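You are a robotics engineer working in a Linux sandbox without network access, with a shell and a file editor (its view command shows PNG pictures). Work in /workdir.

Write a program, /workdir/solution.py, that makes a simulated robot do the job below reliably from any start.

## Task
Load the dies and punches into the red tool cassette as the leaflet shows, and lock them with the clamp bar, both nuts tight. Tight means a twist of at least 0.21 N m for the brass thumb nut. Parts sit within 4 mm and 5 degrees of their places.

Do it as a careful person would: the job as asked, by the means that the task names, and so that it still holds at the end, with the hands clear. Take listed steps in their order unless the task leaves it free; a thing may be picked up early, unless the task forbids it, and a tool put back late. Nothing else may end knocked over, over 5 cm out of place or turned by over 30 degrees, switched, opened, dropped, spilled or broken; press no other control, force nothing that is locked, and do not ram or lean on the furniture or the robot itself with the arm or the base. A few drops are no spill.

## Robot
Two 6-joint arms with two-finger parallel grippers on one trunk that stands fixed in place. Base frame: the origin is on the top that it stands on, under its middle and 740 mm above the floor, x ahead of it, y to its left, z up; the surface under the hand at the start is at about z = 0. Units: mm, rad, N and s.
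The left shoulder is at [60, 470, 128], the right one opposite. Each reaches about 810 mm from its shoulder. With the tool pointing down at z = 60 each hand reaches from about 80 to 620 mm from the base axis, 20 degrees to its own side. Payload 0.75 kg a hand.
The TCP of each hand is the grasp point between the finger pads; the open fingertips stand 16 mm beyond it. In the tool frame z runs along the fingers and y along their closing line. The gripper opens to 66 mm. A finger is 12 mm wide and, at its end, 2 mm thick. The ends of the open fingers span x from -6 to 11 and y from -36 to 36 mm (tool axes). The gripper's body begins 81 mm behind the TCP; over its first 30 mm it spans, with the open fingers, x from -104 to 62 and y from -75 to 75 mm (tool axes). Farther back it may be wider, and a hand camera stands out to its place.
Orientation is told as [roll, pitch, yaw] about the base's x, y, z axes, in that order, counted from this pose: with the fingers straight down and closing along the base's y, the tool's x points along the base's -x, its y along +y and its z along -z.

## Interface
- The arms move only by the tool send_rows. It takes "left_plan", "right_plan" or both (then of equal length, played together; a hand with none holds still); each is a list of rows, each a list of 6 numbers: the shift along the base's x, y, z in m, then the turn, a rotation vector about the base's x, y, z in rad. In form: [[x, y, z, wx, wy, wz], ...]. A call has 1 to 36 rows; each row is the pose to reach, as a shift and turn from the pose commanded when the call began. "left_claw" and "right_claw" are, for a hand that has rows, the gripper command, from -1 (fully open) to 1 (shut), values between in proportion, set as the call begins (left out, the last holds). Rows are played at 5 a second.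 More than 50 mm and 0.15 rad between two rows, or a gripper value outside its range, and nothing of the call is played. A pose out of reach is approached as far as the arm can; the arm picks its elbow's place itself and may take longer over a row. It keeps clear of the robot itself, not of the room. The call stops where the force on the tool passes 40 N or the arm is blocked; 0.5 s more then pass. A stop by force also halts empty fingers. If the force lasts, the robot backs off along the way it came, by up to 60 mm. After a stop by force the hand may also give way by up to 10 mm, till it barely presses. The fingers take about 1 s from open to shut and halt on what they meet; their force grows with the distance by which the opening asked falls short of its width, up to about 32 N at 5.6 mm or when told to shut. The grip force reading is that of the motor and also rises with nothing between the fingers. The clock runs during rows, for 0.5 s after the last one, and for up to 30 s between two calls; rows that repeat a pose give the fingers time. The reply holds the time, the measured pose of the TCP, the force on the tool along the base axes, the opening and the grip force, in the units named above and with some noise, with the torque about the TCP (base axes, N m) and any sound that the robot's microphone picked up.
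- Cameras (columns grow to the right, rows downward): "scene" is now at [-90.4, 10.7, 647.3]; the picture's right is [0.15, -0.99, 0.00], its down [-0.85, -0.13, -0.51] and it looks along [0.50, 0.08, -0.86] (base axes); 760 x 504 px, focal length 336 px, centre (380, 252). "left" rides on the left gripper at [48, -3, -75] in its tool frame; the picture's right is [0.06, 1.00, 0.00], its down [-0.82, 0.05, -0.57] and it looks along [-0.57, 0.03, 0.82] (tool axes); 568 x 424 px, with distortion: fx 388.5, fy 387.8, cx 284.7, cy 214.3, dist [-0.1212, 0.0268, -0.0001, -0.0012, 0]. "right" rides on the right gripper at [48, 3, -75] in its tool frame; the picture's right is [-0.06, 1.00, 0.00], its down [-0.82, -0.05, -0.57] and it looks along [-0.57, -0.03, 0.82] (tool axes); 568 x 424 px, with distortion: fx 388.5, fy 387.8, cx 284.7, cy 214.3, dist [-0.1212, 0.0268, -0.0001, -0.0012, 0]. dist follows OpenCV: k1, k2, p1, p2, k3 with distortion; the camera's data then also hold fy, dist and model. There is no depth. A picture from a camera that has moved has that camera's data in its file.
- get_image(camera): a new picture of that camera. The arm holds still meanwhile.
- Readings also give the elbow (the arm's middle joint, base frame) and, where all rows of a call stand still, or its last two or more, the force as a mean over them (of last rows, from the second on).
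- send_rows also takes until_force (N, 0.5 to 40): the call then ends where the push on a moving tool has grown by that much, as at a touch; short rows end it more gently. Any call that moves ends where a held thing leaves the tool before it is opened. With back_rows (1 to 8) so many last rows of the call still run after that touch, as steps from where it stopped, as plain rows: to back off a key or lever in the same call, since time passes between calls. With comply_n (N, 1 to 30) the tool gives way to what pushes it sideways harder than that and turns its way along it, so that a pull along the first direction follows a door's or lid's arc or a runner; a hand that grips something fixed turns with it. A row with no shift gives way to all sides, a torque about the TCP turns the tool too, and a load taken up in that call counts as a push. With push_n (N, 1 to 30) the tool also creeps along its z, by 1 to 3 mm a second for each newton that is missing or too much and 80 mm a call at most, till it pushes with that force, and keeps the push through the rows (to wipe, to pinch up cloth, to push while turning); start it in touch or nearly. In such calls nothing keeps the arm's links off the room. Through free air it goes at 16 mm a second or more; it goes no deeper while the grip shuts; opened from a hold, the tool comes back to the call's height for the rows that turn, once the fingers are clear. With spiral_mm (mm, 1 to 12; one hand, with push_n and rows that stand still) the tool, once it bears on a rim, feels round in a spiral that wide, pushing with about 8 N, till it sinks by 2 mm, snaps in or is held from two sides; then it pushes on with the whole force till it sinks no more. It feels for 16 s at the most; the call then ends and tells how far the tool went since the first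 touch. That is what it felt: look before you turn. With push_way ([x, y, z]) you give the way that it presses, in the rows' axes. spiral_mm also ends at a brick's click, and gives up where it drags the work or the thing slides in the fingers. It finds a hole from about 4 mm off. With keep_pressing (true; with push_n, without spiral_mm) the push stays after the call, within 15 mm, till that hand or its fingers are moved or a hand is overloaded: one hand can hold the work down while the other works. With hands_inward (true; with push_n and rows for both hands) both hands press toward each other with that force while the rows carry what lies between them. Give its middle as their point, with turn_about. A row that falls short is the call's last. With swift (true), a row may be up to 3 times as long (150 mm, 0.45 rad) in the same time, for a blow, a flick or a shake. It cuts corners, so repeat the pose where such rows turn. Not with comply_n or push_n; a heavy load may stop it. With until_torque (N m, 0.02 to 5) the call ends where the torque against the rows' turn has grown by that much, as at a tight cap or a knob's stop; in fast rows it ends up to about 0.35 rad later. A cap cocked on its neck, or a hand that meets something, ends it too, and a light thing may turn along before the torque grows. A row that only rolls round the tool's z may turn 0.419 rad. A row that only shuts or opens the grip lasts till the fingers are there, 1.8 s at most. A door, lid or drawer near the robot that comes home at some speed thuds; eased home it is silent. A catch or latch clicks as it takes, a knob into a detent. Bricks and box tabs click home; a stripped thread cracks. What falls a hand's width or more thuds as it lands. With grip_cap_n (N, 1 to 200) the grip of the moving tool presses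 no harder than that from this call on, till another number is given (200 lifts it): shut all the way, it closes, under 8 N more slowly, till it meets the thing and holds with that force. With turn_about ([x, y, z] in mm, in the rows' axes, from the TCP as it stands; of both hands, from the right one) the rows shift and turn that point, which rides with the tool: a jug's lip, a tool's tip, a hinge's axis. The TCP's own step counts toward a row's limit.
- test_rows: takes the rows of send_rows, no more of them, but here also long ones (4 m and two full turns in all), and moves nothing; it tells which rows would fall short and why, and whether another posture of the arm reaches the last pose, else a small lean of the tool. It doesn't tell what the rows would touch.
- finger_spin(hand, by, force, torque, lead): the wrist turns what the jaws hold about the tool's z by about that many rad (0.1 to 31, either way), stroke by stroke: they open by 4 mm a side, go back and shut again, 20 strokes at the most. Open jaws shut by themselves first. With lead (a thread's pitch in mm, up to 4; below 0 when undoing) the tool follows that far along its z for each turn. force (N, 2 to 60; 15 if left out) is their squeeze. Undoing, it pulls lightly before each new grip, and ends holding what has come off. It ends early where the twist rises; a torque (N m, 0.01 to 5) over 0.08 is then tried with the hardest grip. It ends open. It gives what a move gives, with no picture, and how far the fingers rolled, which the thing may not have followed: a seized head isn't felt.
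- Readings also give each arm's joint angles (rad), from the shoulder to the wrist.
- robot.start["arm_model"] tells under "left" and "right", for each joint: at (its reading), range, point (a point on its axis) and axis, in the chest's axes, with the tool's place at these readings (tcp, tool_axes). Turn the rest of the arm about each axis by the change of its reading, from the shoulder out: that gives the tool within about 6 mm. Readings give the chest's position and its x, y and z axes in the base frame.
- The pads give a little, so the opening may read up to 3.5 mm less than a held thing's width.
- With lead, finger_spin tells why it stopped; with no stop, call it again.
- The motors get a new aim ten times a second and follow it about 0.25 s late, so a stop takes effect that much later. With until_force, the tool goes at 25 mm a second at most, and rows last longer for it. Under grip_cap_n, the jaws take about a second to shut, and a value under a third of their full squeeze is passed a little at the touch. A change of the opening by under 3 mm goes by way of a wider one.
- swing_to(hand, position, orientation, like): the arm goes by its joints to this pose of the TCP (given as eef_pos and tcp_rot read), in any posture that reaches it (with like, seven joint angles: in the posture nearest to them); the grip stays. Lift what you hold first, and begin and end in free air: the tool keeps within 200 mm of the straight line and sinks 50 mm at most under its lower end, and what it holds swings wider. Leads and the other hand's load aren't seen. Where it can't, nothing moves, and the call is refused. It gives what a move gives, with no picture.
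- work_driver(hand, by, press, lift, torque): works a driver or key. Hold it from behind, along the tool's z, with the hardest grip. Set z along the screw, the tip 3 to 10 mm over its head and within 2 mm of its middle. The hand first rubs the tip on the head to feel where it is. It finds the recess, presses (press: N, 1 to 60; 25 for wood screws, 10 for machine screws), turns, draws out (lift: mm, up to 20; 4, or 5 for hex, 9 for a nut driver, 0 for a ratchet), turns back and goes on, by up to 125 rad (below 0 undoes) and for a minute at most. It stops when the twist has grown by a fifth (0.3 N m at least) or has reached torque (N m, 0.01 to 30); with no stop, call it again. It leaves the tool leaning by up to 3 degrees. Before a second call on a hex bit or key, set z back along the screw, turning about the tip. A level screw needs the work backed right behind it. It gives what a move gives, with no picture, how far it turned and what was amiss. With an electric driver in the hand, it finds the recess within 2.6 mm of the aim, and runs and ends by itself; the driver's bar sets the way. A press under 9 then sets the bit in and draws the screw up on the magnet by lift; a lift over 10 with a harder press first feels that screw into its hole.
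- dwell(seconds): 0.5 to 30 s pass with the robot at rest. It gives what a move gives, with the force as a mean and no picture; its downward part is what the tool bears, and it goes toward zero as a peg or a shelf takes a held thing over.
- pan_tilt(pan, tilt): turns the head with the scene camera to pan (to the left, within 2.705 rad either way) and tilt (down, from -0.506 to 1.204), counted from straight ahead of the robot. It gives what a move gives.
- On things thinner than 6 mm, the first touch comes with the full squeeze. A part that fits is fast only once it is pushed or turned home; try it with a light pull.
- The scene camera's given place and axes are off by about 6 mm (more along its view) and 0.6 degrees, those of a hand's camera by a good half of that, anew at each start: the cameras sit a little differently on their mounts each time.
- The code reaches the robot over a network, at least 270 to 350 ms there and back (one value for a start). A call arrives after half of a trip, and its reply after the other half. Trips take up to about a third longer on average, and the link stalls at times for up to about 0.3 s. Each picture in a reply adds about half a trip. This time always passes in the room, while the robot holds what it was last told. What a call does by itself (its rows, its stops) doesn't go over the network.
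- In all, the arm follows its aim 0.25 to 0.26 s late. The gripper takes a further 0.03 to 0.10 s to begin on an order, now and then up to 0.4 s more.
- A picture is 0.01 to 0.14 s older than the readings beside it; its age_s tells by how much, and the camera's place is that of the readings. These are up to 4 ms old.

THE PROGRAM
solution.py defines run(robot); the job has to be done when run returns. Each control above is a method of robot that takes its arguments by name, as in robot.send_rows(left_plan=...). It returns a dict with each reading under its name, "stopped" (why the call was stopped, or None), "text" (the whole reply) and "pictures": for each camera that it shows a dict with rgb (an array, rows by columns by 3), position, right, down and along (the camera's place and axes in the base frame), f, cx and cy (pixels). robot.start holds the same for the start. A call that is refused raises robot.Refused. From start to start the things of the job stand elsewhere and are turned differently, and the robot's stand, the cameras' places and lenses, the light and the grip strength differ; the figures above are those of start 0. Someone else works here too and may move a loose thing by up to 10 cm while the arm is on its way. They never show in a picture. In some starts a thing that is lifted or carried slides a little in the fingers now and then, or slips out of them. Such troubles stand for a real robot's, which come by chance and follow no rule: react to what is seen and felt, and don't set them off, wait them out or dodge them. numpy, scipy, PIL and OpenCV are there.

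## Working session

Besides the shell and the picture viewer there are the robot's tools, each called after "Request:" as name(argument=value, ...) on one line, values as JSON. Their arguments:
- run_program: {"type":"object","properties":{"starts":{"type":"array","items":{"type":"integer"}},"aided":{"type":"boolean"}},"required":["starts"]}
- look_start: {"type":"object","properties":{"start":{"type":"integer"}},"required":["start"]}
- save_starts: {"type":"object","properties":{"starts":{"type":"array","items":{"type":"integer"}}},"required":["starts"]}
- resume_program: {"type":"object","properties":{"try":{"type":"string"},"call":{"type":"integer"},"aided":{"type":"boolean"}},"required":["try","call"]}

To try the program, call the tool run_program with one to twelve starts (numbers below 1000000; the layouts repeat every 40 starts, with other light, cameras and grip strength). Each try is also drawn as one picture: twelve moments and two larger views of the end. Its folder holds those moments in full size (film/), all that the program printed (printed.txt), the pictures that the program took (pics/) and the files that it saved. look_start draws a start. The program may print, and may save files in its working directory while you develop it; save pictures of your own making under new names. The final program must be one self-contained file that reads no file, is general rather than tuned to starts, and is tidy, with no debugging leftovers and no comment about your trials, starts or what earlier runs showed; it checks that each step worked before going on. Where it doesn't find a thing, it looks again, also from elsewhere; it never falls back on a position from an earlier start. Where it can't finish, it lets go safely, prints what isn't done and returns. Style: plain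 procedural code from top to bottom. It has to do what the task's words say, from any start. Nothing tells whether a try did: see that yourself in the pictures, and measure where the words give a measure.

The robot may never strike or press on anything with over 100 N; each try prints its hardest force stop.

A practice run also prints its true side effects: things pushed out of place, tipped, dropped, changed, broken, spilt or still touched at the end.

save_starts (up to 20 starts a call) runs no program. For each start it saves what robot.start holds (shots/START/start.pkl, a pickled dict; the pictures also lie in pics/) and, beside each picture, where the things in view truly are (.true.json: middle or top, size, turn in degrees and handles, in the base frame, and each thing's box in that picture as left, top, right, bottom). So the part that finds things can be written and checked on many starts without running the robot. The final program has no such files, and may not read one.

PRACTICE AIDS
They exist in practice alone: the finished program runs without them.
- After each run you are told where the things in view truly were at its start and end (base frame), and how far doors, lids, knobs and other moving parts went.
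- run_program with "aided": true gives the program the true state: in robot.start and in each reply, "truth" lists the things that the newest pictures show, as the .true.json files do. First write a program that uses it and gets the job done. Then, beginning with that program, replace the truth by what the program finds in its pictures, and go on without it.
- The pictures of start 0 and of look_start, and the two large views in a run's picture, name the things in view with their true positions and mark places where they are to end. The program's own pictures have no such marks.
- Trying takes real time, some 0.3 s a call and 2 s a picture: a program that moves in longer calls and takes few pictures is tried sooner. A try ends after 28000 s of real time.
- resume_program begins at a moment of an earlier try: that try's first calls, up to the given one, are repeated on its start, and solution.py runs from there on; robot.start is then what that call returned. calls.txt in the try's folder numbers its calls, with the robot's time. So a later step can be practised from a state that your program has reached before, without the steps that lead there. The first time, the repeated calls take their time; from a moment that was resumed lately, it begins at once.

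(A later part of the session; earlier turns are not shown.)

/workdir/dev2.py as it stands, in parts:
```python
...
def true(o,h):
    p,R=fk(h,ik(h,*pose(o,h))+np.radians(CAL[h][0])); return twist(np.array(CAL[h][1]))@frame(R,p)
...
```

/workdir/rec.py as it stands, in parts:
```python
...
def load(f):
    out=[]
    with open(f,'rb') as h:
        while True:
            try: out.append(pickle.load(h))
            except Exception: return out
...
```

```bash
cd /workdir; cat src/s4.py; cat src/s5.py
```

```text
# ------------------------------------------------------------------------------------- keeping clear

HOME = (250, 435, 280)


def body_of(arm, q):
    frames = joint_frames(arm['base'], q)
    return [new_thing('upper arm', frames[1]), new_thing('forearm', frames[2]), new_thing('hand', frames[5])]


def fingers_at(T, opening):
    return [new_thing(('finger cover', side), T @ shift(y=side * opening / 2)) for side in (1, -1)]


def whole_arm(arm):
    return body_of(arm, posture(arm)) + fingers_at(tool(arm), arm['opening'])


def other_arm(w, arm):
    return next(other for other in w['arms'] if other is not arm)


def things_about(w, *but):
    """All that stands on the table, except the given things."""
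    return [thing for thing in w['room'] + [w['cassette']] + w['racks'] + w['parts'] + w['unknown']
            if not any(thing is other for other in but)]


def clearance(points, radii, things, table=True):
    """For each set of points (poses x points x 3), the least gap of balls around them to things and table."""
    gaps = (points[..., Z] - radii).min(-1) if table else np.full(len(points), 99.0)
    low, high = points.min(1), points.max(1)
    reach = 30 + np.max(radii)
    for thing in things:
        shape = thing['shape']
        corners = put(thing['T'], shape['corners'])
        rows = np.flatnonzero(np.maximum(low - corners.max(0), corners.min(0) - high).max(1) < reach)
        local = put(inv(thing['T']), points[rows])
        row, point = np.nonzero((np.abs(local - shape['centre']) - shape['half']).max(-1) < 30 + radii)
        np.minimum.at(gaps, rows[row], distance_to(shape, local[row, point]) - radii[point] - thing.get('berth', 0))
    return gaps


def arm_clearance(arm, q, opening, things):
    """For postures q, the least gap of the fingers, and of the hand and links less a margin for their size."""
    frames = joint_frames(arm['base'], q)
    finger, hand = SHAPES['finger skin'] + [0, opening / 2, 0], SHAPES['hand skin']
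    upper, fore = np.linspace([10, 0, 190], [55, 0, 300], 4), np.linspace([0, 0, 40], [0, 0, 300], 8)
    points = np.concatenate([put(frames[5], np.r_[finger, finger * [1, -1, 1], hand]), put(frames[1], upper),
                             put(frames[2], fore)], 1)
    return clearance(points, np.repeat([0.0, 7, 58, 48], [2 * len(finger), len(hand), 4, 8]), things)


def part_clearance(shape, poses, things, table=True):
    if 'skin' not in shape:
        shape['skin'] = skin_points(shape['solids'], 1.8 * shape['spacing'] + 2)
    return clearance(put(poses, shape['skin']), np.zeros(len(shape['skin'])), things, table)


def way_is_clear(arm, a, b, things, ends):
    """Whether the joints can go straight from a to b.  Near the `ends` (pose, gap) the gap asked for shrinks."""
    poses = tool_at(arm, np.array([a, b]))
    count = int(max(norm(poses[1, :3, 3] - poses[0, :3, 3]) / 14, np.abs(b - a).max() / 0.07)) + 2
    q = np.linspace(a, b, count)
    poses = tool_at(arm, q)
    needed = np.min([np.minimum(gap - 2 + 0.12 * norm(poses[:, :3, 3] - T[:3, 3]), 18) for T, gap in ends], 0)
    return joint_margin(arm, q).min() > -0.05 and (gaps_at(arm, q, things) > needed).all()


def gaps_at(arm, q, things):
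    gaps = arm_clearance(arm, q, arm['opening'], things)
    if arm['held']:
        gaps = np.minimum(gaps, part_clearance(arm['held']['shape'], tool_at(arm, q) @ arm['held']['grip'], things))
    return gaps


def detours(arm, q):
    """The posture itself, then postures above it and drawn in toward the shoulder."""
    raised = joints_for(arm['base'], shift(z=[25, 55, 90, 140, 200]) @ tool_at(arm, q))
    drawn_in = np.array([q[0], -0.45, 1.85, 0, 1.6, q[5]])
    inward = np.array([-0.45 * arm['side'], -0.4, 1.85, 0, 1.6, q[5]])
    found = np.r_[raised, [q + share * (drawn_in - q) for share in (0.15, 0.3, 0.6, 1)], [inward]]
    return [q] + list(found[(joint_margin(arm, found) > 0) & (np.abs(found - q)[:, 3:].max(1) < 1.8)])


def effort(arm, a, b):
    """A measure of the way between postures, in mm."""
    return (np.abs(b - a) * [350, 350, 250, 50, 60, 30]).sum(-1)


def plan_way(w, arm, start, goal):
    """The shortest of a few ways, through up to two further postures, that keeps clear of everything."""
    things = things_about(w) + [dict(part, berth=20) for part in whole_arm(other_arm(w, arm))]
    ends = list(zip(tool_at(arm, np.array([start, goal])), gaps_at(arm, np.array([start, goal]), things)))
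    firsts, lasts, clear = detours(arm, start), detours(arm, goal), {}
    ways = [[start, a, b, goal] for a in firsts for b in lasts]
    for way in sorted(ways, key=lambda way: effort(arm, np.array(way[:-1]), np.array(way[1:])).sum()):
        for a, b in (way[:2], way[2:], way[1:3]):
            if (id(a), id(b)) not in clear:
                clear[id(a), id(b)] = a is b or way_is_clear(arm, a, b, things, ends)
            if not clear[id(a), id(b)]:
                break
        else:
            return way
    return None


def travel(w, arm, goal):
    """Brings the arm to a posture, gently if it holds something, and slows down toward the end."""
    way = plan_way(w, arm, posture(arm), goal)
    if way is None:
        raise Setback('the %s arm finds no clear way' % arm['name'])
    path = []
    for a, b in zip(way, way[1:]):
        if a is not b:
            move = change(tool_at(arm, a), tool_at(arm, b))
            rows = max(norm(move[:3]) / 36, norm(move[3:]) / 0.11, np.abs(b - a).max() / 0.11) * (1.3 if arm['held'] else 1)
            speeds = np.r_[0.5, np.ones(int(rows)), 0.5, 0.2]
            path += [a + (b - a) * share for share in np.cumsum(speeds) / speeds.sum()]
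    follow(arm, path)


def home_of(arm):
    return joints_for(arm['base'], shift(*np.multiply(HOME, [1, arm['side'], 1])) @ pointing(0, 0))


def park(w, arm):
    if np.abs(posture(arm) - home_of(arm)).max() > 0.12:
        travel(w, arm, home_of(arm))


def take_over(w, arm):
    """Makes this the arm at work: the other one gets out of the way."""
    park(w, other_arm(w, arm))
    w['at work'] = arm


# --------------------------------------------------------------------------------------------- looking

CELL = 3.0
GROUND = np.stack(np.meshgrid(np.arange(-330, 930, CELL), np.arange(-840, 840, CELL), indexing='ij'), -1)


def disc(diameter):
    return cv2.getStructuringElement(cv2.MORPH_ELLIPSE, (2 * int(diameter / 2) + 1,) * 2)


def from_above(view, mask, z):
    """A mask of the picture laid out on the level z, in the cells of GROUND."""
    uv = project(view, np.dstack([GROUND, np.full(GROUND.shape[:2], z)]).reshape(-1, 3))
    return (mask & view['valid'])[pixels(mask, uv)].reshape(GROUND.shape[:2]).astype(np.uint8)


def patches(mask, least):
    """The places of the connected patches of a ground mask that cover at least so many square mm."""
    count, labels, stats, _ = cv2.connectedComponentsWithStats(mask)
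    return [GROUND[labels == i].astype(np.float32) for i in range(1, count) if stats[i, 4] * CELL ** 2 >= least]


def coloured(view, colour):
    return developed(view)['areas'][1 + COLOURS.index(colour)] > 110


def find_plates(view, kind):
    """Cassettes or racks in a view from above, found by their colour and size, best first."""
    shape, found = SHAPES[kind], []
    size = 2 * shape['half'][:2]
    mask = from_above(view, coloured(view, shape['colour']), RACK_TOP)
    mask = cv2.morphologyEx(cv2.morphologyEx(mask, cv2.MORPH_CLOSE, disc(7)), cv2.MORPH_OPEN, disc(11))
    for patch in patches(mask, 0.45 * size.prod()):
        centre, sides, angle = cv2.minAreaRect(patch)
        if np.abs(np.sort(sides) / size - 1).max() < 0.3:
            yaw = np.radians(angle + (90 if sides[0] > sides[1] else 0))
            guesses = [new_thing(kind, shift(*centre) @ turn(Z, yaw + half)) for half in (0, np.pi)]
            found.append(max((fit(guess, [view], [], ON_TABLE) for guess in guesses), key=lambda plate: plate['score']))
    return sorted((plate for plate in found if plate['shares'][0] > 0.4), key=lambda plate: -plate['score'])


def find_room(w, view):
    """Puts the walls at the table's far and left edges, and a tall block where something large hides the table."""
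    table = cv2.morphologyEx(from_above(view, developed(view)['areas'][0] < 128, 0), cv2.MORPH_OPEN, disc(7))
    centre, sides, angle = cv2.minAreaRect(np.concatenate(patches(table, 4000)))
    quarters = round(angle / 90)
    T, (a, b) = shift(*centre) @ turn(Z, np.radians(angle - 90 * quarters)), np.roll(sides, quarters) / 2
    w['table'] = dict(shape=hull_shape([box(-a, a, -b, b, -1, 0)]), T=T)
    w['room'] = [new_thing('pole', np.eye(4))] + [new_thing('arm base', arm['base'] @ shift(z=-128)) for arm in w['arms']]
    known = silhouette(view, view['covers'] + [w['cassette']] + w['racks'] + w['room'], 4)
    hidden = from_above(view, (view['areas'][0] >= 128) & ~known, 0) * on_table(w, GROUND, 6)
    for span in ((a, a + 300, -b, b), (-a, a, b, b + 300)):
        w['room'].append(dict(kind='wall', shape=hull_shape([box(*span, 0, 900)]), T=T, berth=3))
    white = from_above(view, coloured(view, 'white'), 0)
    count, labels = cv2.connectedComponents(cv2.morphologyEx(hidden, cv2.MORPH_OPEN, np.ones((25, 25))))
    for block in (labels == i for i in range(1, count)):
        paper = white[block].mean() > 0.4
        if not paper:
            block = cv2.dilate(block.astype(np.uint8), disc(41)) * cv2.morphologyEx(hidden, cv2.MORPH_OPEN, disc(7)) > 0
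        foot = cv2.convexHull(GROUND[block].astype(np.float32))[:, 0]
        foot = np.c_[np.r_[foot, foot + (foot - view['T'][:2, 3]) * 0.3], np.zeros(2 * len(foot))]
        w['room'].append(dict(kind='block', shape=hull_shape([np.r_[foot, foot + [140 * paper, 0, 330]]]),
                              T=np.eye(4), berth=3))


def on_table(w, places, margin):
    local = (places[..., :2] - w['table']['T'][:2, 3]) @ w['table']['T'][:2, :2]
    return (np.abs(local) < w['table']['shape']['half'][:2] - margin).all(-1)


def scene_view(w):
    for arm in w['arms']:
        park(w, arm)
    view = new_view(w['robot'].get_image(camera='scene')['pictures']['scene'])
    view.update(given=view['T'], T=view['T'] @ w['scene error'], covers=sum(map(whole_arm, w['arms']), []))
    return view


def hand_view(w, arm):
    picture = w['robot'].get_image(camera=arm['name'])['pictures'][arm['name']]
    view = new_view(picture, tool(arm) @ arm['mount'])
    view.update(arm=arm, read=arm['read'],
                covers=fingers_at(tool(arm), arm['opening']) + whole_arm(other_arm(w, arm)))
    return view


LOOKS = np.array([pointing(yaw, pitch) @ turn(Z, roll) for pitch in (0, 0.35, 0.7) for yaw in np.arange(12) * np.pi / 6
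                  for roll in np.arange(4 if pitch else 1) * np.pi / 2])


def outlooks(w, arm, spot, distances):
    """Clear postures from which the hand camera sees a spot between the fingers, and the camera's places."""
    places = np.array([48, 0, -75]) + np.outer(distances, [-0.4, 0, 0.917])
    q = joints_for(arm['base'], (shift(*spot) @ LOOKS[:, None] @ shift(*-places.T)).reshape(-1, 4, 4))
    q = q[joint_margin(arm, q) > 0.08]
    q = q[arm_clearance(arm, q, WIDE, things_about(w)) > 22]
    eyes = (tool_at(arm, q) @ arm['mount'])[:, :3, 3]
    rays = spot + (eyes - spot)[:, None] * np.linspace(0.25, 1, 12)[:, None]
    free = clearance(rays, np.zeros(12), w['room'] + w['parts']) > 8
    return q[free], eyes[free]


def line_up(view, plates, reach=80):
    """The turn of the camera that lays the plates on what the picture shows."""
    margin, best = reach // 2, (-np.inf, None)
    maps = np.pad(clue_maps(view, [], 4), ((0, 0), (margin, margin), (margin, margin)))
    windows = sliding_window_view(maps, (2 * margin + 1,) * 2, (1, 2))
    for roll in np.radians(np.arange(-9, 10, 1.5)):
        camera, score = view['T'] @ turn(Z, roll), 0
        for plate in plates:
            shape, M = plate['shape'], inv(camera) @ plate['T']
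            chosen, weights = seen_along(shape, inv(M)[:3, 3] - shape['centre'])
            uv = project(view, shape['points'][chosen], inv(M)) / 2
            weights = weights * (np.abs(uv - view['c'] / 2) < view['c'] / 2).all(1)
            seen = windows[(clue_of(shape, chosen, M), *pixels(view['valid'][::2, ::2], uv))]
            score = score + weights @ seen.reshape(len(chosen), -1)
        down, right = (np.array(divmod(int(score.argmax()), 2 * margin + 1)) - margin) * 2 / view['f']
        if score.max() > best[0]:
            best = score.max(), turn(Z, roll) @ twist([0, 0, 0, down, -right, 0])
    return best[1]


def calibration_postures(w, arm, count):
    """Postures as unlike as can be, from which the cassette or the nearest rack is seen."""
    cassette = w['cassette']['T']
    rack = min(w['racks'] + [w['cassette']], key=lambda plate: norm(plate['T'][:3, 3] - arm['base'][:3, 3]))
    spots = [put(cassette, np.array([0, y, 20.0])) for y in (-70, 70)] + [(rack['T'] + cassette)[:3, 3] / 2, rack['T'][:3, 3]]
    q = np.concatenate([outlooks(w, arm, spot, [250])[0] for spot in spots])
    q = q[(np.abs(q[:, 5]) < 2.5) & (np.abs(q[:, 3]) < 1.4) & (joint_margin(arm, q) > 0.15)]
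    scaled = q * [2, 1.5, 1.5, 1, 1.5, 0.6]
    chosen = [norm(scaled - np.median(scaled, 0)).argmin()]
    while len(chosen) < count:
        chosen.append(norm(scaled[:, None] - scaled[chosen]).min(1).argmax())
    tour = [chosen.pop(0)]
    while chosen:
        tour.append(chosen.pop(effort(arm, q[tour[-1]], q[chosen]).argmin()))
    return q[tour]


def calibrate(w, scene):
    """Looks at cassette and racks with both hands, and fits the joints' offsets, the places of arms and
    cameras, and the places of cassette and racks to all these pictures."""
    plates, views = [w['cassette']] + w['racks'], [scene]
    first = [shift(*plate['T'][:2, 3]) @ turn(Z, np.arctan2(*plate['T'][[1, 0], 0])) for plate in plates]
    nominal = [(arm['base'], arm['mount']) for arm in w['arms']]
    spread = np.r_[np.tile(np.r_[0.006, 0.008, 0.01, 0.03, 0.04, 0.04, np.repeat([3, 0.004, 3.5, 0.006], 3)], 2),
                   np.repeat([6, 0.01], 3), np.tile([15, 15, 0.03], len(plates))]

    def poses_at(x):
        for arm, (base, mount), part in zip(w['arms'], nominal, x[:36].reshape(2, 3, 6)):
            arm.update(offsets=part[0], base=base @ twist(part[1]), mount=mount @ twist(part[2]))
        w['scene error'] = twist(x[36:42])
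        for plate, T, part in zip(plates, first, x[42:].reshape(-1, 3)):
            plate['T'] = T @ twist([part[0], part[1], 0, 0, 0, part[2]])
        scene['T'] = scene['given'] @ w['scene error']
        for arm in w['arms']:
            own = [view for view in views[1:] if view['arm'] is arm]
            for view, T in zip(own, tool_at(arm, np.reshape([view['read'] for view in own], (-1, 6)) + arm['offsets'])):
                view['T'], view['tool'] = T @ arm['mount'], T
        return (inv(np.array([view['T'] for view in views]))[:, None] @ [plate['T'] for plate in plates]).reshape(-1, 4, 4)

    def refit(x, widths, turned=np.eye(4)):
        poses = poses_at(x)
        drift = np.zeros((len(poses), 6))
        drift[-len(plates):] = [change(M, inv(turned) @ M) for M in poses[-len(plates):]]
        for view in views[1:]:
            view['covers'] = fingers_at(view['tool'], WIDE)
        links = [(view, plate['shape'], []) for view in views for plate in plates]
        x = adjust(links, poses_at, spread, widths, x, drift)[0]
        seen, borne = sum(agreement(views[-1], plate['shape'], M, []) for plate, M in zip(plates, poses_at(x)[-len(plates):]))[0]
        return x, borne / (seen + 20)

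    x = refit(np.zeros(len(spread)), (2, 1.5, 1, 1))[0]
    for arm in w['arms']:
        take_over(w, arm)
        for q in calibration_postures(w, arm, 8):
            try:
                travel(w, arm, q)
            except Setback:
                swing(arm, posture(arm))
                continue
            views.append(hand_view(w, arm))
            fitted, share = refit(x, (5, 4, 3, 2, 1.5, 1.5, 1, 1), line_up(views[-1], plates))
            print('   calibration view', arm['name'], q.round(2), round(share, 2))
            if share > 0.45:
                x = fitted
            else:
                views.pop()
                poses_at(x)
        if sum(view.get('arm') is arm for view in views) < 5:
            raise Setback('the %s hand camera does not find the cassette' % arm['name'])
    x = refit(x, (1.5, 1, 0.8, 0.8))[0]
    print('   calibration', x.round(4).tolist())


def spots_in(w, view):
    """Places where the view shows something on the table, or on cassette or racks, that is not accounted for."""
    margin = int(3 * view['f'] / view['T'][Z, 3]) + 2
    strange = (developed(view)['areas'][0] > 128) & ~cv2.dilate((~silhouette(view, [w['table']])).astype(np.uint8), disc(9)).astype(bool)
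    for plate in [w['cassette']] + w['racks']:
        body = dict(plate, shape=dict(solids=plate['shape']['solids'][:1]))
        studs = dict(plate, shape=dict(solids=plate['shape']['solids'][1:]))
        odd = silhouette(view, [body]) & ~coloured(view, plate['shape']['colour']) & ~silhouette(view, [studs], margin)
        odd = cv2.morphologyEx(odd.astype(np.uint8), cv2.MORPH_OPEN, disc(3 * margin)) > 0
        strange = strange & ~silhouette(view, [plate], margin) | odd
    known = [thing for thing in w['room'] if thing['kind'] != 'wall'] + w['parts'] + view['covers']
    strange = cv2.morphologyEx(from_above(view, strange & ~silhouette(view, known, margin), 24), cv2.MORPH_OPEN, disc(3))
    amount = cv2.GaussianBlur(strange.astype(np.float32), (0, 0), 12 / CELL)
    peaks = (amount == cv2.dilate(amount, disc(15))) & (amount > 0.2)
    return [(np.r_[place, 24], size) for place, size in zip(GROUND[peaks], amount[peaks])]


def look_at(w, spot):
    """Two hand views of a spot from different sides, taken with the nearer arm if it can."""
    for arm in sorted(w['arms'], key=lambda arm: norm(spot - arm['base'][:3, 3]) - 60 * (arm is w['at work'])):
        q, eyes = outlooks(w, arm, spot, [200, 235, 280])
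        rays, views = (eyes - spot) / norm(eyes - spot)[:, None], []
        cost = 3 * norm(eyes - spot) + 900 * np.abs(rays[:, Z] - 0.77)
        while len(views) < 2 and np.isfinite(cost).any():
            best = (cost + 0.6 * effort(arm, posture(arm), q)).argmin()
            cost[best] = np.inf
            take_over(w, arm)
            if plan_way(w, arm, posture(arm), q[best]):
                travel(w, arm, q[best])
                views.append(hand_view(w, arm))
                cost += 2500 * (rays @ rays[best] - 0.55).clip(0)
        if views:
            return views
    return []
```

```bash
cd /workdir; cat src/s6.py src/s9.py; cat solution.py; echo ------; cat rec.py; echo -----; cat dv.py; echo ------; cat crop.py; nproc; free -g
```

```text
STOCK = ['clamp bar', 'ear punch', 'ear punch', 'orange punch', 'blue punch', 'green die', 'red die', 'blue die',
         'yellow die', 'nut', 'nut']


def missing(w):
    left = list(STOCK)
    for part in w['parts']:
        if part['kind'] in left:
            left.remove(part['kind'])
    return left


def recognise(w, kinds, spot, views):
    known = w['parts'] + [w['cassette']] + w['racks']
    found = search(kinds, spot, views, known, [0])
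    return found[0]


def look_over(w):
    scene = scene_view(w)
    tried = []
    yellow = patches(from_above(scene, coloured(scene, 'yellow') & ~silhouette(scene, w['room'], 2), 5), 3000)
    for patch in sorted(yellow, key=len)[-1:]:
        spot = np.r_[patch.mean(0), 24]
        w['parts'].append(recognise(w, ['clamp bar'], spot, look_at(w, spot) + [scene]))
    while len(w['parts']) < 11 and len(tried) < 16:
        spots = [spot for spot, _ in spots_in(w, scene) if all(norm(spot - other) > 25 for other in tried) and spot[X] < 600]
        if not spots:
            break
        here = tool(w['at work'])[:3, 3]
        spot = min(spots, key=lambda spot: norm(spot - here) + 1000 * (spot[Y] * w['at work']['side'] < 0))
        tried.append(spot)
        w['parts'].append(recognise(w, sorted(set(STOCK[1:])), spot, look_at(w, spot) + [scene]))


def get_ready(robot):
    """Parks the arms, finds cassette, racks and room, and calibrates arms and cameras."""
    w = {'robot': robot, 'arms': [new_arm(robot, 'left', 1), new_arm(robot, 'right', -1)], 'at work': None,
         'scene error': np.eye(4), 'parts': [], 'unknown': [new_thing('unseen', np.eye(4))]}
    for arm in w['arms']:
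        start = tool(arm)
        glide(arm, shift(HOME[X], start[Y, 3], HOME[Z]) @ pointing(0, 0), 40, learn=False)
        swing(arm, home_of(arm))
    for pan, tilt in ((0, 1.05), (0.3, 0.95), (-0.3, 0.95)):
        robot.pan_tilt(pan=pan, tilt=tilt)
        scene = scene_view(w)
        cassettes = find_plates(scene, 'cassette')
        if cassettes:
            break
    else:
        raise Setback('the cassette is not to be seen')
    w.update(cassette=cassettes[0], racks=find_plates(scene, 'rack'))
    find_room(w, scene)
    calibrate(w, scene)
    find_room(w, scene)
    return w
import sys; sys.path.insert(0,'/workdir')
import main,rec,pickle,time,traceback,resource
from main import *
from dv import desc
def run(robot):
    R=rec.Rec(robot); f=open('cases.pk','wb'); keep=main.recognise
    def recognise(w,kinds,spot,views):
        pickle.dump(dict(w=rec.pack_world(w),kinds=kinds,spot=spot,views=[rec.pack_view(v) for v in views],truth=R.truth,call=R.n),f); f.flush()
        t0=time.process_time(); t=keep(w,kinds,spot,views); print(R.n,'%.0fs'%R.clock,spot,len(views),desc(t),'cpu %.1f'%(time.process_time()-t0)); return t
    main.recognise=recognise
    build_shapes(); w=get_ready(R); print('ready',R.clock,time.process_time())
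    look_over(w); print('cpu',time.process_time(),resource.getrusage(0).ru_maxrss/1e3)
------
"""dev: recording wrapper"""
import pickle,time,copy,numpy as np,cv2
def slim(o):
    if isinstance(o,dict):
        o=dict(o)
        if o.get('pictures'): o['pictures']={k:{a:(b if a!='rgb' else cv2.imencode('.png',b)[1]) for a,b in p.items()} for k,p in o['pictures'].items()}
    return o
def fat(o):
    o=dict(o)
    if o.get('pictures'): o['pictures']={k:{a:(b if a!='rgb' else cv2.imdecode(b,1)) for a,b in p.items()} for k,p in o['pictures'].items()}
    return o
class Rec:
    def __init__(s,robot):
        s.robot=robot; s.start=robot.start; s.Refused=robot.Refused; s.f=open('log.pk','wb'); s.n=0; s.truth=robot.start.get('truth'); s.clock=0
        s.dump(('start',{},slim(robot.start)))
    def dump(s,x): pickle.dump(x,s.f); s.f.flush()
    def __getattr__(s,name):
        def call(**k):
            s.n+=1
            try: o=getattr(s.robot,name)(**k)
            except s.Refused as e: s.dump((name,k,{'refused':str(e)})); raise
            s.dump((name,k,slim(o))); s.truth=o.get('truth',s.truth); s.clock=o.get('clock',s.clock)
            return o
        return call
def load(f):
    out=[]
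    with open(f,'rb') as h:
        while True:
            try: out.append(pickle.load(h))
            except Exception: return out
class Replay:
    class Refused(Exception): pass
    class End(BaseException): pass
    def __init__(s,L): s.L=L; s.n=0; s.start=fat(L[0][2]); s.truth=s.start.get('truth'); s.clock=0
    def __getattr__(s,name):
        def call(**k):
            s.n+=1
            if s.n>=len(s.L): raise s.End('end of log')
            n,kk,o=s.L[s.n]
            if n!=name: raise s.End('call %d is %s, not %s'%(s.n,n,name))
            if 'refused' in o: raise s.Refused(o['refused'])
            s.truth=o.get('truth',s.truth); s.clock=o.get('clock',s.clock)
            return fat(o)
        return call
def pack_thing(t):
    d={k:v for k,v in t.items() if k!='shape'}
    if t.get('kind') in (None,'wall','block'): d['solids']=t['shape']['solids']
    return d
def pack_view(v):
    d={k:v[k] for k in ('f','c','T')}; d['image']=cv2.imencode('.png',v['image'])[1]; d['valid']=np.packbits(v['valid']); d['covers']=[pack_thing(t) for t in v['covers']]; return d
def unpack_thing(d):
    import main
    return dict(d,shape=main.hull_shape(d['solids']) if 'solids' in d else main.SHAPES[d['kind']])
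def unpack_view(d):
    im=cv2.imdecode(d['image'],1)
    return dict(d,image=im,valid=np.unpackbits(d['valid'])[:im.shape[0]*im.shape[1]].reshape(im.shape[:2])>0,covers=[unpack_thing(t) for t in d['covers']])
def pack_world(w):
    d={k:[pack_thing(t) for t in w[k]] for k in ('room','racks','parts','unknown')}; d.update({k:pack_thing(w[k]) for k in ('cassette','table')}); d['scene error']=w['scene error']
    d['arms']=[{k:(v if k!='held' or v is None else pack_thing(v)) for k,v in a.items() if k!='robot'} for a in w['arms']]; return d
def unpack_world(d,robot=None):
    w={k:[unpack_thing(t) for t in d[k]] for k in ('room','racks','parts','unknown')}; w.update({k:unpack_thing(d[k]) for k in ('cassette','table')}); w['scene error']=d['scene error']
    w['arms']=[dict(a,robot=robot,held=a['held'] and unpack_thing(a['held'])) for a in d['arms']]; w['robot']=robot; w['at work']=None; return w
-----
"""dev helpers: drawing, truth"""
from main import *
import main,pickle,time
from PIL import Image
from crop import sheet
np.set_printoptions(precision=2,suppress=True,linewidth=180)
def draw(view,things,others=None,s=1,covers=True,box=None,col=(0,255,0)):
    im=(255*(view['image']/255.)**.6).astype(np.uint8)
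    if covers and view['covers']:
        m=silhouette(view,view['covers']).astype(np.uint8); im[(m-cv2.erode(m,np.ones((3,3))))>0]=(255,0,255)
    im=cv2.resize(im,None,fx=s,fy=s,interpolation=cv2.INTER_CUBIC)
    for t in things:
        if 'points' not in t['shape']: continue
        w=in_sight(view,t['shape'],inv(view['T'])@t['T'],[o for o in (others or things) if o is not t and 'see_through' not in o['shape']]); k=(w>0)&(t['shape']['clue']<0)
        uv=(project(view,put(t['T'],t['shape']['points'][k]))+.5)*s-.5; im[pixels(im,uv)]=col
    I=Image.fromarray(im)
    return I.crop([int(v*s) for v in box]) if box is not None else I
def around(view,p,r=60):
    u=project(view,np.array(p,float)); k=r*view['f']/norm(view['T'][:3,3]-p); return (u[0]-k,u[1]-k,u[0]+k,u[1]+k),k
def patch(view,things,p,r=60,size=260):
    b,k=around(view,p,r); s=max(1,int(round(size/2/k))); return draw(view,things,s=min(s,5),box=b).resize((size,size))
KIND={'green-banded die':'green die','red-banded die':'red die','blue-banded die':'blue die','yellow-banded die':'yellow die','ear punch':'ear punch','orange-banded punch':'orange punch','blue-banded punch':'blue punch','clamp bar':'clamp bar','brass thumb nut':'nut'}
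def desc(t):
    T=t['T']; return '%-12s c=%s tilt %5.1f yaw %6.1f'%(t['kind'],centre_of(t).round(1),np.degrees(np.arccos(np.clip(T[2,2],-1,1))),np.degrees(np.arctan2(T[1,0],T[0,0])))+(' score %.0f seen %.0f sh %s'%(t['score'],t['seen'],t['shares']) if 'score' in t else '')
def old_views(f,hand,cal=None):
    L=pickle.load(open(f,'rb')); out=[]
    for i,(n,k,o) in enumerate(L):
        if 'clock' in o: last=o
        if n=='get_image' and k['camera']==hand: out.append((last,o))
    return out
def cal0(a):
    import dev2
    c=dev2.CAL[a['name']]; a['offsets']=np.radians(c[0])*([-1,1,1,-1,1,-1] if a['side']>0 else 1); a['base']=twist(np.array(c[1]))@a['base']; a['mount']=a['mount']@twist(np.array(c[2]))
def outline(im,view,things,col=(255,255,0),s=1):
    im=np.array(im)
    for t in things:
        m=silhouette(view,[t]).astype(np.uint8); m=cv2.resize(m,im.shape[1::-1],interpolation=cv2.INTER_NEAREST); im[(m-cv2.erode(m,np.ones((3,3))))>0]=col
    return Image.fromarray(im)
------
from PIL import Image, ImageDraw
def crop(f,b,s=4,g=0.55,rot=True):
    im=Image.open(f).convert('RGB')
    if rot: im=im.rotate(180)
    im=im.crop(b); return im.resize((im.width*s,im.height*s),Image.BICUBIC).point(lambda v:int(255*(v/255)**g))
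def sheet(ims,out,W=1700):
    x=y=h=0; pos=[]
    for im in ims:
        if x+im.width>W: x=0;y+=h;h=0
        pos.append((x,y)); x+=im.width; h=max(h,im.height)
    S=Image.new('RGB',(W,y+h))
    for im,p in zip(ims,pos): S.paste(im,p)
    S.save(out)
def plot(series,title='',W=480,H=330):
    import numpy as np
    im=Image.new('RGB',(W,H),'white'); d=ImageDraw.Draw(im); X=np.concatenate([s[0] for s in series]); Y=np.concatenate([s[1] for s in series])
    x0,x1,y0,y1=X.min(),X.max()+1e-9,Y.min(),Y.max()+1e-9
    f=lambda x,y:(40+(x-x0)/(x1-x0)*(W-50),H-20-(y-y0)/(y1-y0)*(H-35))
    for t in np.linspace(0,1,5):
        x,y=x0+t*(x1-x0),y0+t*(y1-y0); d.line([f(x,y0),f(x,y1)],fill='#ddd'); d.line([f(x0,y),f(x1,y)],fill='#ddd'); d.text((f(x,y0)[0]-15,H-15),f'{x:.3g}',fill='black'); d.text((2,f(x0,y)[1]-5),f'{y:.3g}',fill='black')
    for s in series:
        for x,y in zip(s[0],s[1]): u,v=f(x,y); r=s[3] if len(s)>3 else 2; d.ellipse([u-r,v-r,u+r,v+r],fill=s[2])
    d.text((W//2,2),title,fill='black'); return im
2
               total        used        free      shared  buff/cache   available
Mem:               3           0           3           0           0           3
Swap:              0           0           0
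```

View /workdir/start0/pics/000_scene.png

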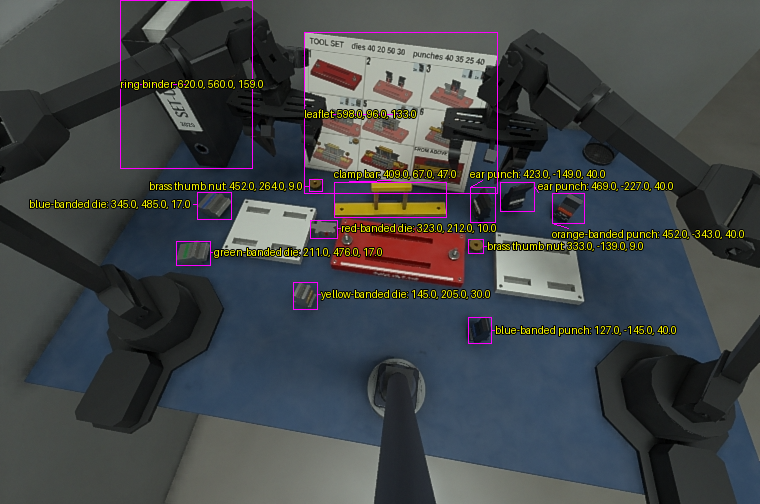

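```bash
cd /workdir; cat old/sol_nut.py; python3 -c "
import json
d=json.load(open('shots/5/pics/000_scene.true.json'))
for t in d['things']: print({k:v for k,v in t.items() if k!='box'})
"; cat show_truth2.py; ls runs | tail -30; du -sh runs; df -h . | tail -1
```

```text
import sys,time,pickle
sys.path.insert(0,'/workdir/src'); sys.path.insert(0,'/workdir')
from s1 import *
import dev2
np.set_printoptions(precision=1,suppress=True,linewidth=200)
def run(robot):
    a=new_arm(robot,'right',-1); c=dev2.CAL['right']; a['offsets']=np.radians(c[0]); a['base']=twist(np.array(c[1]))@a['base']
    last=[robot.start]; orig=robot.send_rows
    class R:
        def __getattr__(s,n):
            def f(**k): last[0]=getattr(robot,n)(**k); return last[0]
            return f
    a['robot']=R()
    def tw(): return -1000*change(tool_at(a,a['read']),tool_at(a,a['sent']))[5]
    def show(tag):
        o=last[0]; print(tag,o['clock'],tool(a)[:3,3],[(t['centre'][2],t['yaw']) for t in o['truth'] if 'nut' in t['name'] and t['centre'][0]<400],'q6 %.3f lag %.0f'%(a['read'][5],tw()),'tq',o['right_ft_torque'][2],o['right_opening'],o['right_grip_force'],[l[:120] for l in o['text'].split('\n') if not l.startswith(('clock','left','right','chest','head','stops'))])
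    def at(z,spin):
        q=joints_for(a['base'],shift(290.2,-88.2,z)@pointing(0,0)); q[5]=spin; return q
    def down(z,spin):
        grip(a,42); follow(a,np.array([at(zz,a['read'][5]) for zz in (72,80,100)])); swing(a,at(100,spin))
        follow(a,np.array([at(zz,spin) for zz in (90,82,76,72)])); follow(a,np.array([at(zz,spin) for zz in (68,z)])); settle(a,tool_at(a,at(z,spin))); grip(a,0); show('shut')
        a['way'][:]=0; a['way'][5]=1; follow(a,posture(a)[None],False)
    def undo():
        for j in range(3): send(a,a['sent']+np.outer([1,1],[0,0,0,0,0,-0.025])); show('  undo')
    show('s')
    take_readings(a,a['robot'].finger_spin(hand='right',by=2,torque=0.35,lead=1.25,force=30)); a['sent']=a['read']; show('spin')
    down(64,0); undo()
    for z in (64,60,57):
        down(z,0)
        for j in range(5): send(a,a['sent']+np.outer([.5,1],[0,0,0,0,0,0.12])); show('turn')
    down(60,0)
    try: send(a,a['sent']+np.outer(np.arange(1,9),[0,0,0,0,0,0.08]),until_torque=0.25)
    except Setback: pass
    show('ut')
    down(60,0); undo()
    grip(a,40); show('open')
{'name': 'green-banded die', 'centre': [406.0, 199.0, 30.0], 'size': [40.0, 36.0, 59.0], 'yaw': -177.0, 'tilt': 0, 'foot_top_z': [0.0, 59.0]}
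{'name': 'red-banded die', 'centre': [188.0, 59.0, 30.0], 'size': [20.0, 36.0, 59.0], 'yaw': -80.0, 'tilt': 0, 'foot_top_z': [0.0, 59.0]}
{'name': 'blue-banded die', 'centre': [110.0, -44.0, 30.0], 'size': [50.0, 36.0, 59.0], 'yaw': 179.0, 'tilt': 0, 'foot_top_z': [0.0, 59.0]}
{'name': 'yellow-banded die', 'centre': [180.0, 167.0, 30.0], 'size': [30.0, 36.0, 59.0], 'yaw': 103.0, 'tilt': 0, 'foot_top_z': [0.0, 59.0]}
{'name': 'ear punch', 'centre': [444.0, -456.0, 14.0], 'size': [52.0, 36.0, 80.0], 'yaw': 67.0, 'tilt': 102, 'foot_top_z': [-12.0, 40.0]}
{'name': 'orange-banded punch', 'centre': [328.0, -529.0, 14.0], 'size': [35.0, 36.0, 80.0], 'yaw': 37.0, 'tilt': 102, 'foot_top_z': [-12.0, 40.0]}
{'name': 'blue-banded punch', 'centre': [309.0, -241.0, 26.0], 'size': [25.0, 36.0, 80.0], 'yaw': 88.0, 'tilt': 68, 'foot_top_z': [-1.0, 53.0]}
{'name': 'ear punch', 'centre': [194.0, -102.0, 40.0], 'size': [52.0, 36.0, 80.0], 'yaw': -159.0, 'tilt': 0, 'foot_top_z': [0.0, 81.0]}
{'name': 'clamp bar', 'centre': [425.0, 24.0, 47.0], 'size': [270.0, 35.0, 94.0], 'yaw': 76.0, 'tilt': 0, 'foot_top_z': [0.0, 94.0]}
{'name': 'brass thumb nut', 'centre': [427.0, 255.0, 9.0], 'size': [30.0, 30.0, 17.0], 'yaw': -74.0, 'tilt': 0, 'foot_top_z': [0.0, 17.0]}
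{'name': 'brass thumb nut', 'centre': [222.0, -536.0, 9.0], 'size': [30.0, 30.0, 17.0], 'yaw': 50.0, 'tilt': 0, 'foot_top_z': [0.0, 17.0]}
{'name': 'ring binder', 'centre': [620.0, 460.0, 159.0], 'size': [78.0, 285.0, 318.0], 'yaw': -88.0, 'tilt': 0, 'foot_top_z': [0.0, 318.0]}
import json,sys,collections
C=collections.Counter()
for s in range(40):
    th=json.load(open(f'shots/{s}/pics/000_scene.true.json'))['things']
    ly=[(t['name'],t['tilt'],t['centre'][2],t['centre'][:2]) for t in th if t.get('tilt',0)>0]
    n=len([t for t in th if 'die' in t['name'] or 'punch' in t['name'] or 'nut' in t['name'] or 'bar' in t['name']])
    bar=[t for t in th if t['name']=='clamp bar']
    print(s,n,bar[0]['centre'][:2] if bar else None,bar[0]['yaw'] if bar else None,ly, [t['name'] for t in th if not ('die' in t['name'] or 'punch' in t['name'] or 'nut' in t['name'] or 'bar' in t['name'])])
    for t in th: C[(t['name'],tuple(t['size']),t['tilt'],t['centre'][2])]+=1
for k,v in sorted(C.items()): print(k,v)
013_start0
014_start0
014_start21
014_start26
014_start39
014_start5
014_start7
015_start0
015_start41
016_start0
017_start0
018_start0
019_start0
019_start41
020_start0
021_start0
022_start0
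023_start0
024_start0
024_start26
024_start42
024_start43
024_start44
024_start46
024_start48
024_start49
024_start5
024_start50
024_start51
024_start7
904M	runs
/dev/vda        252G  2.5G   79G   3% /
```

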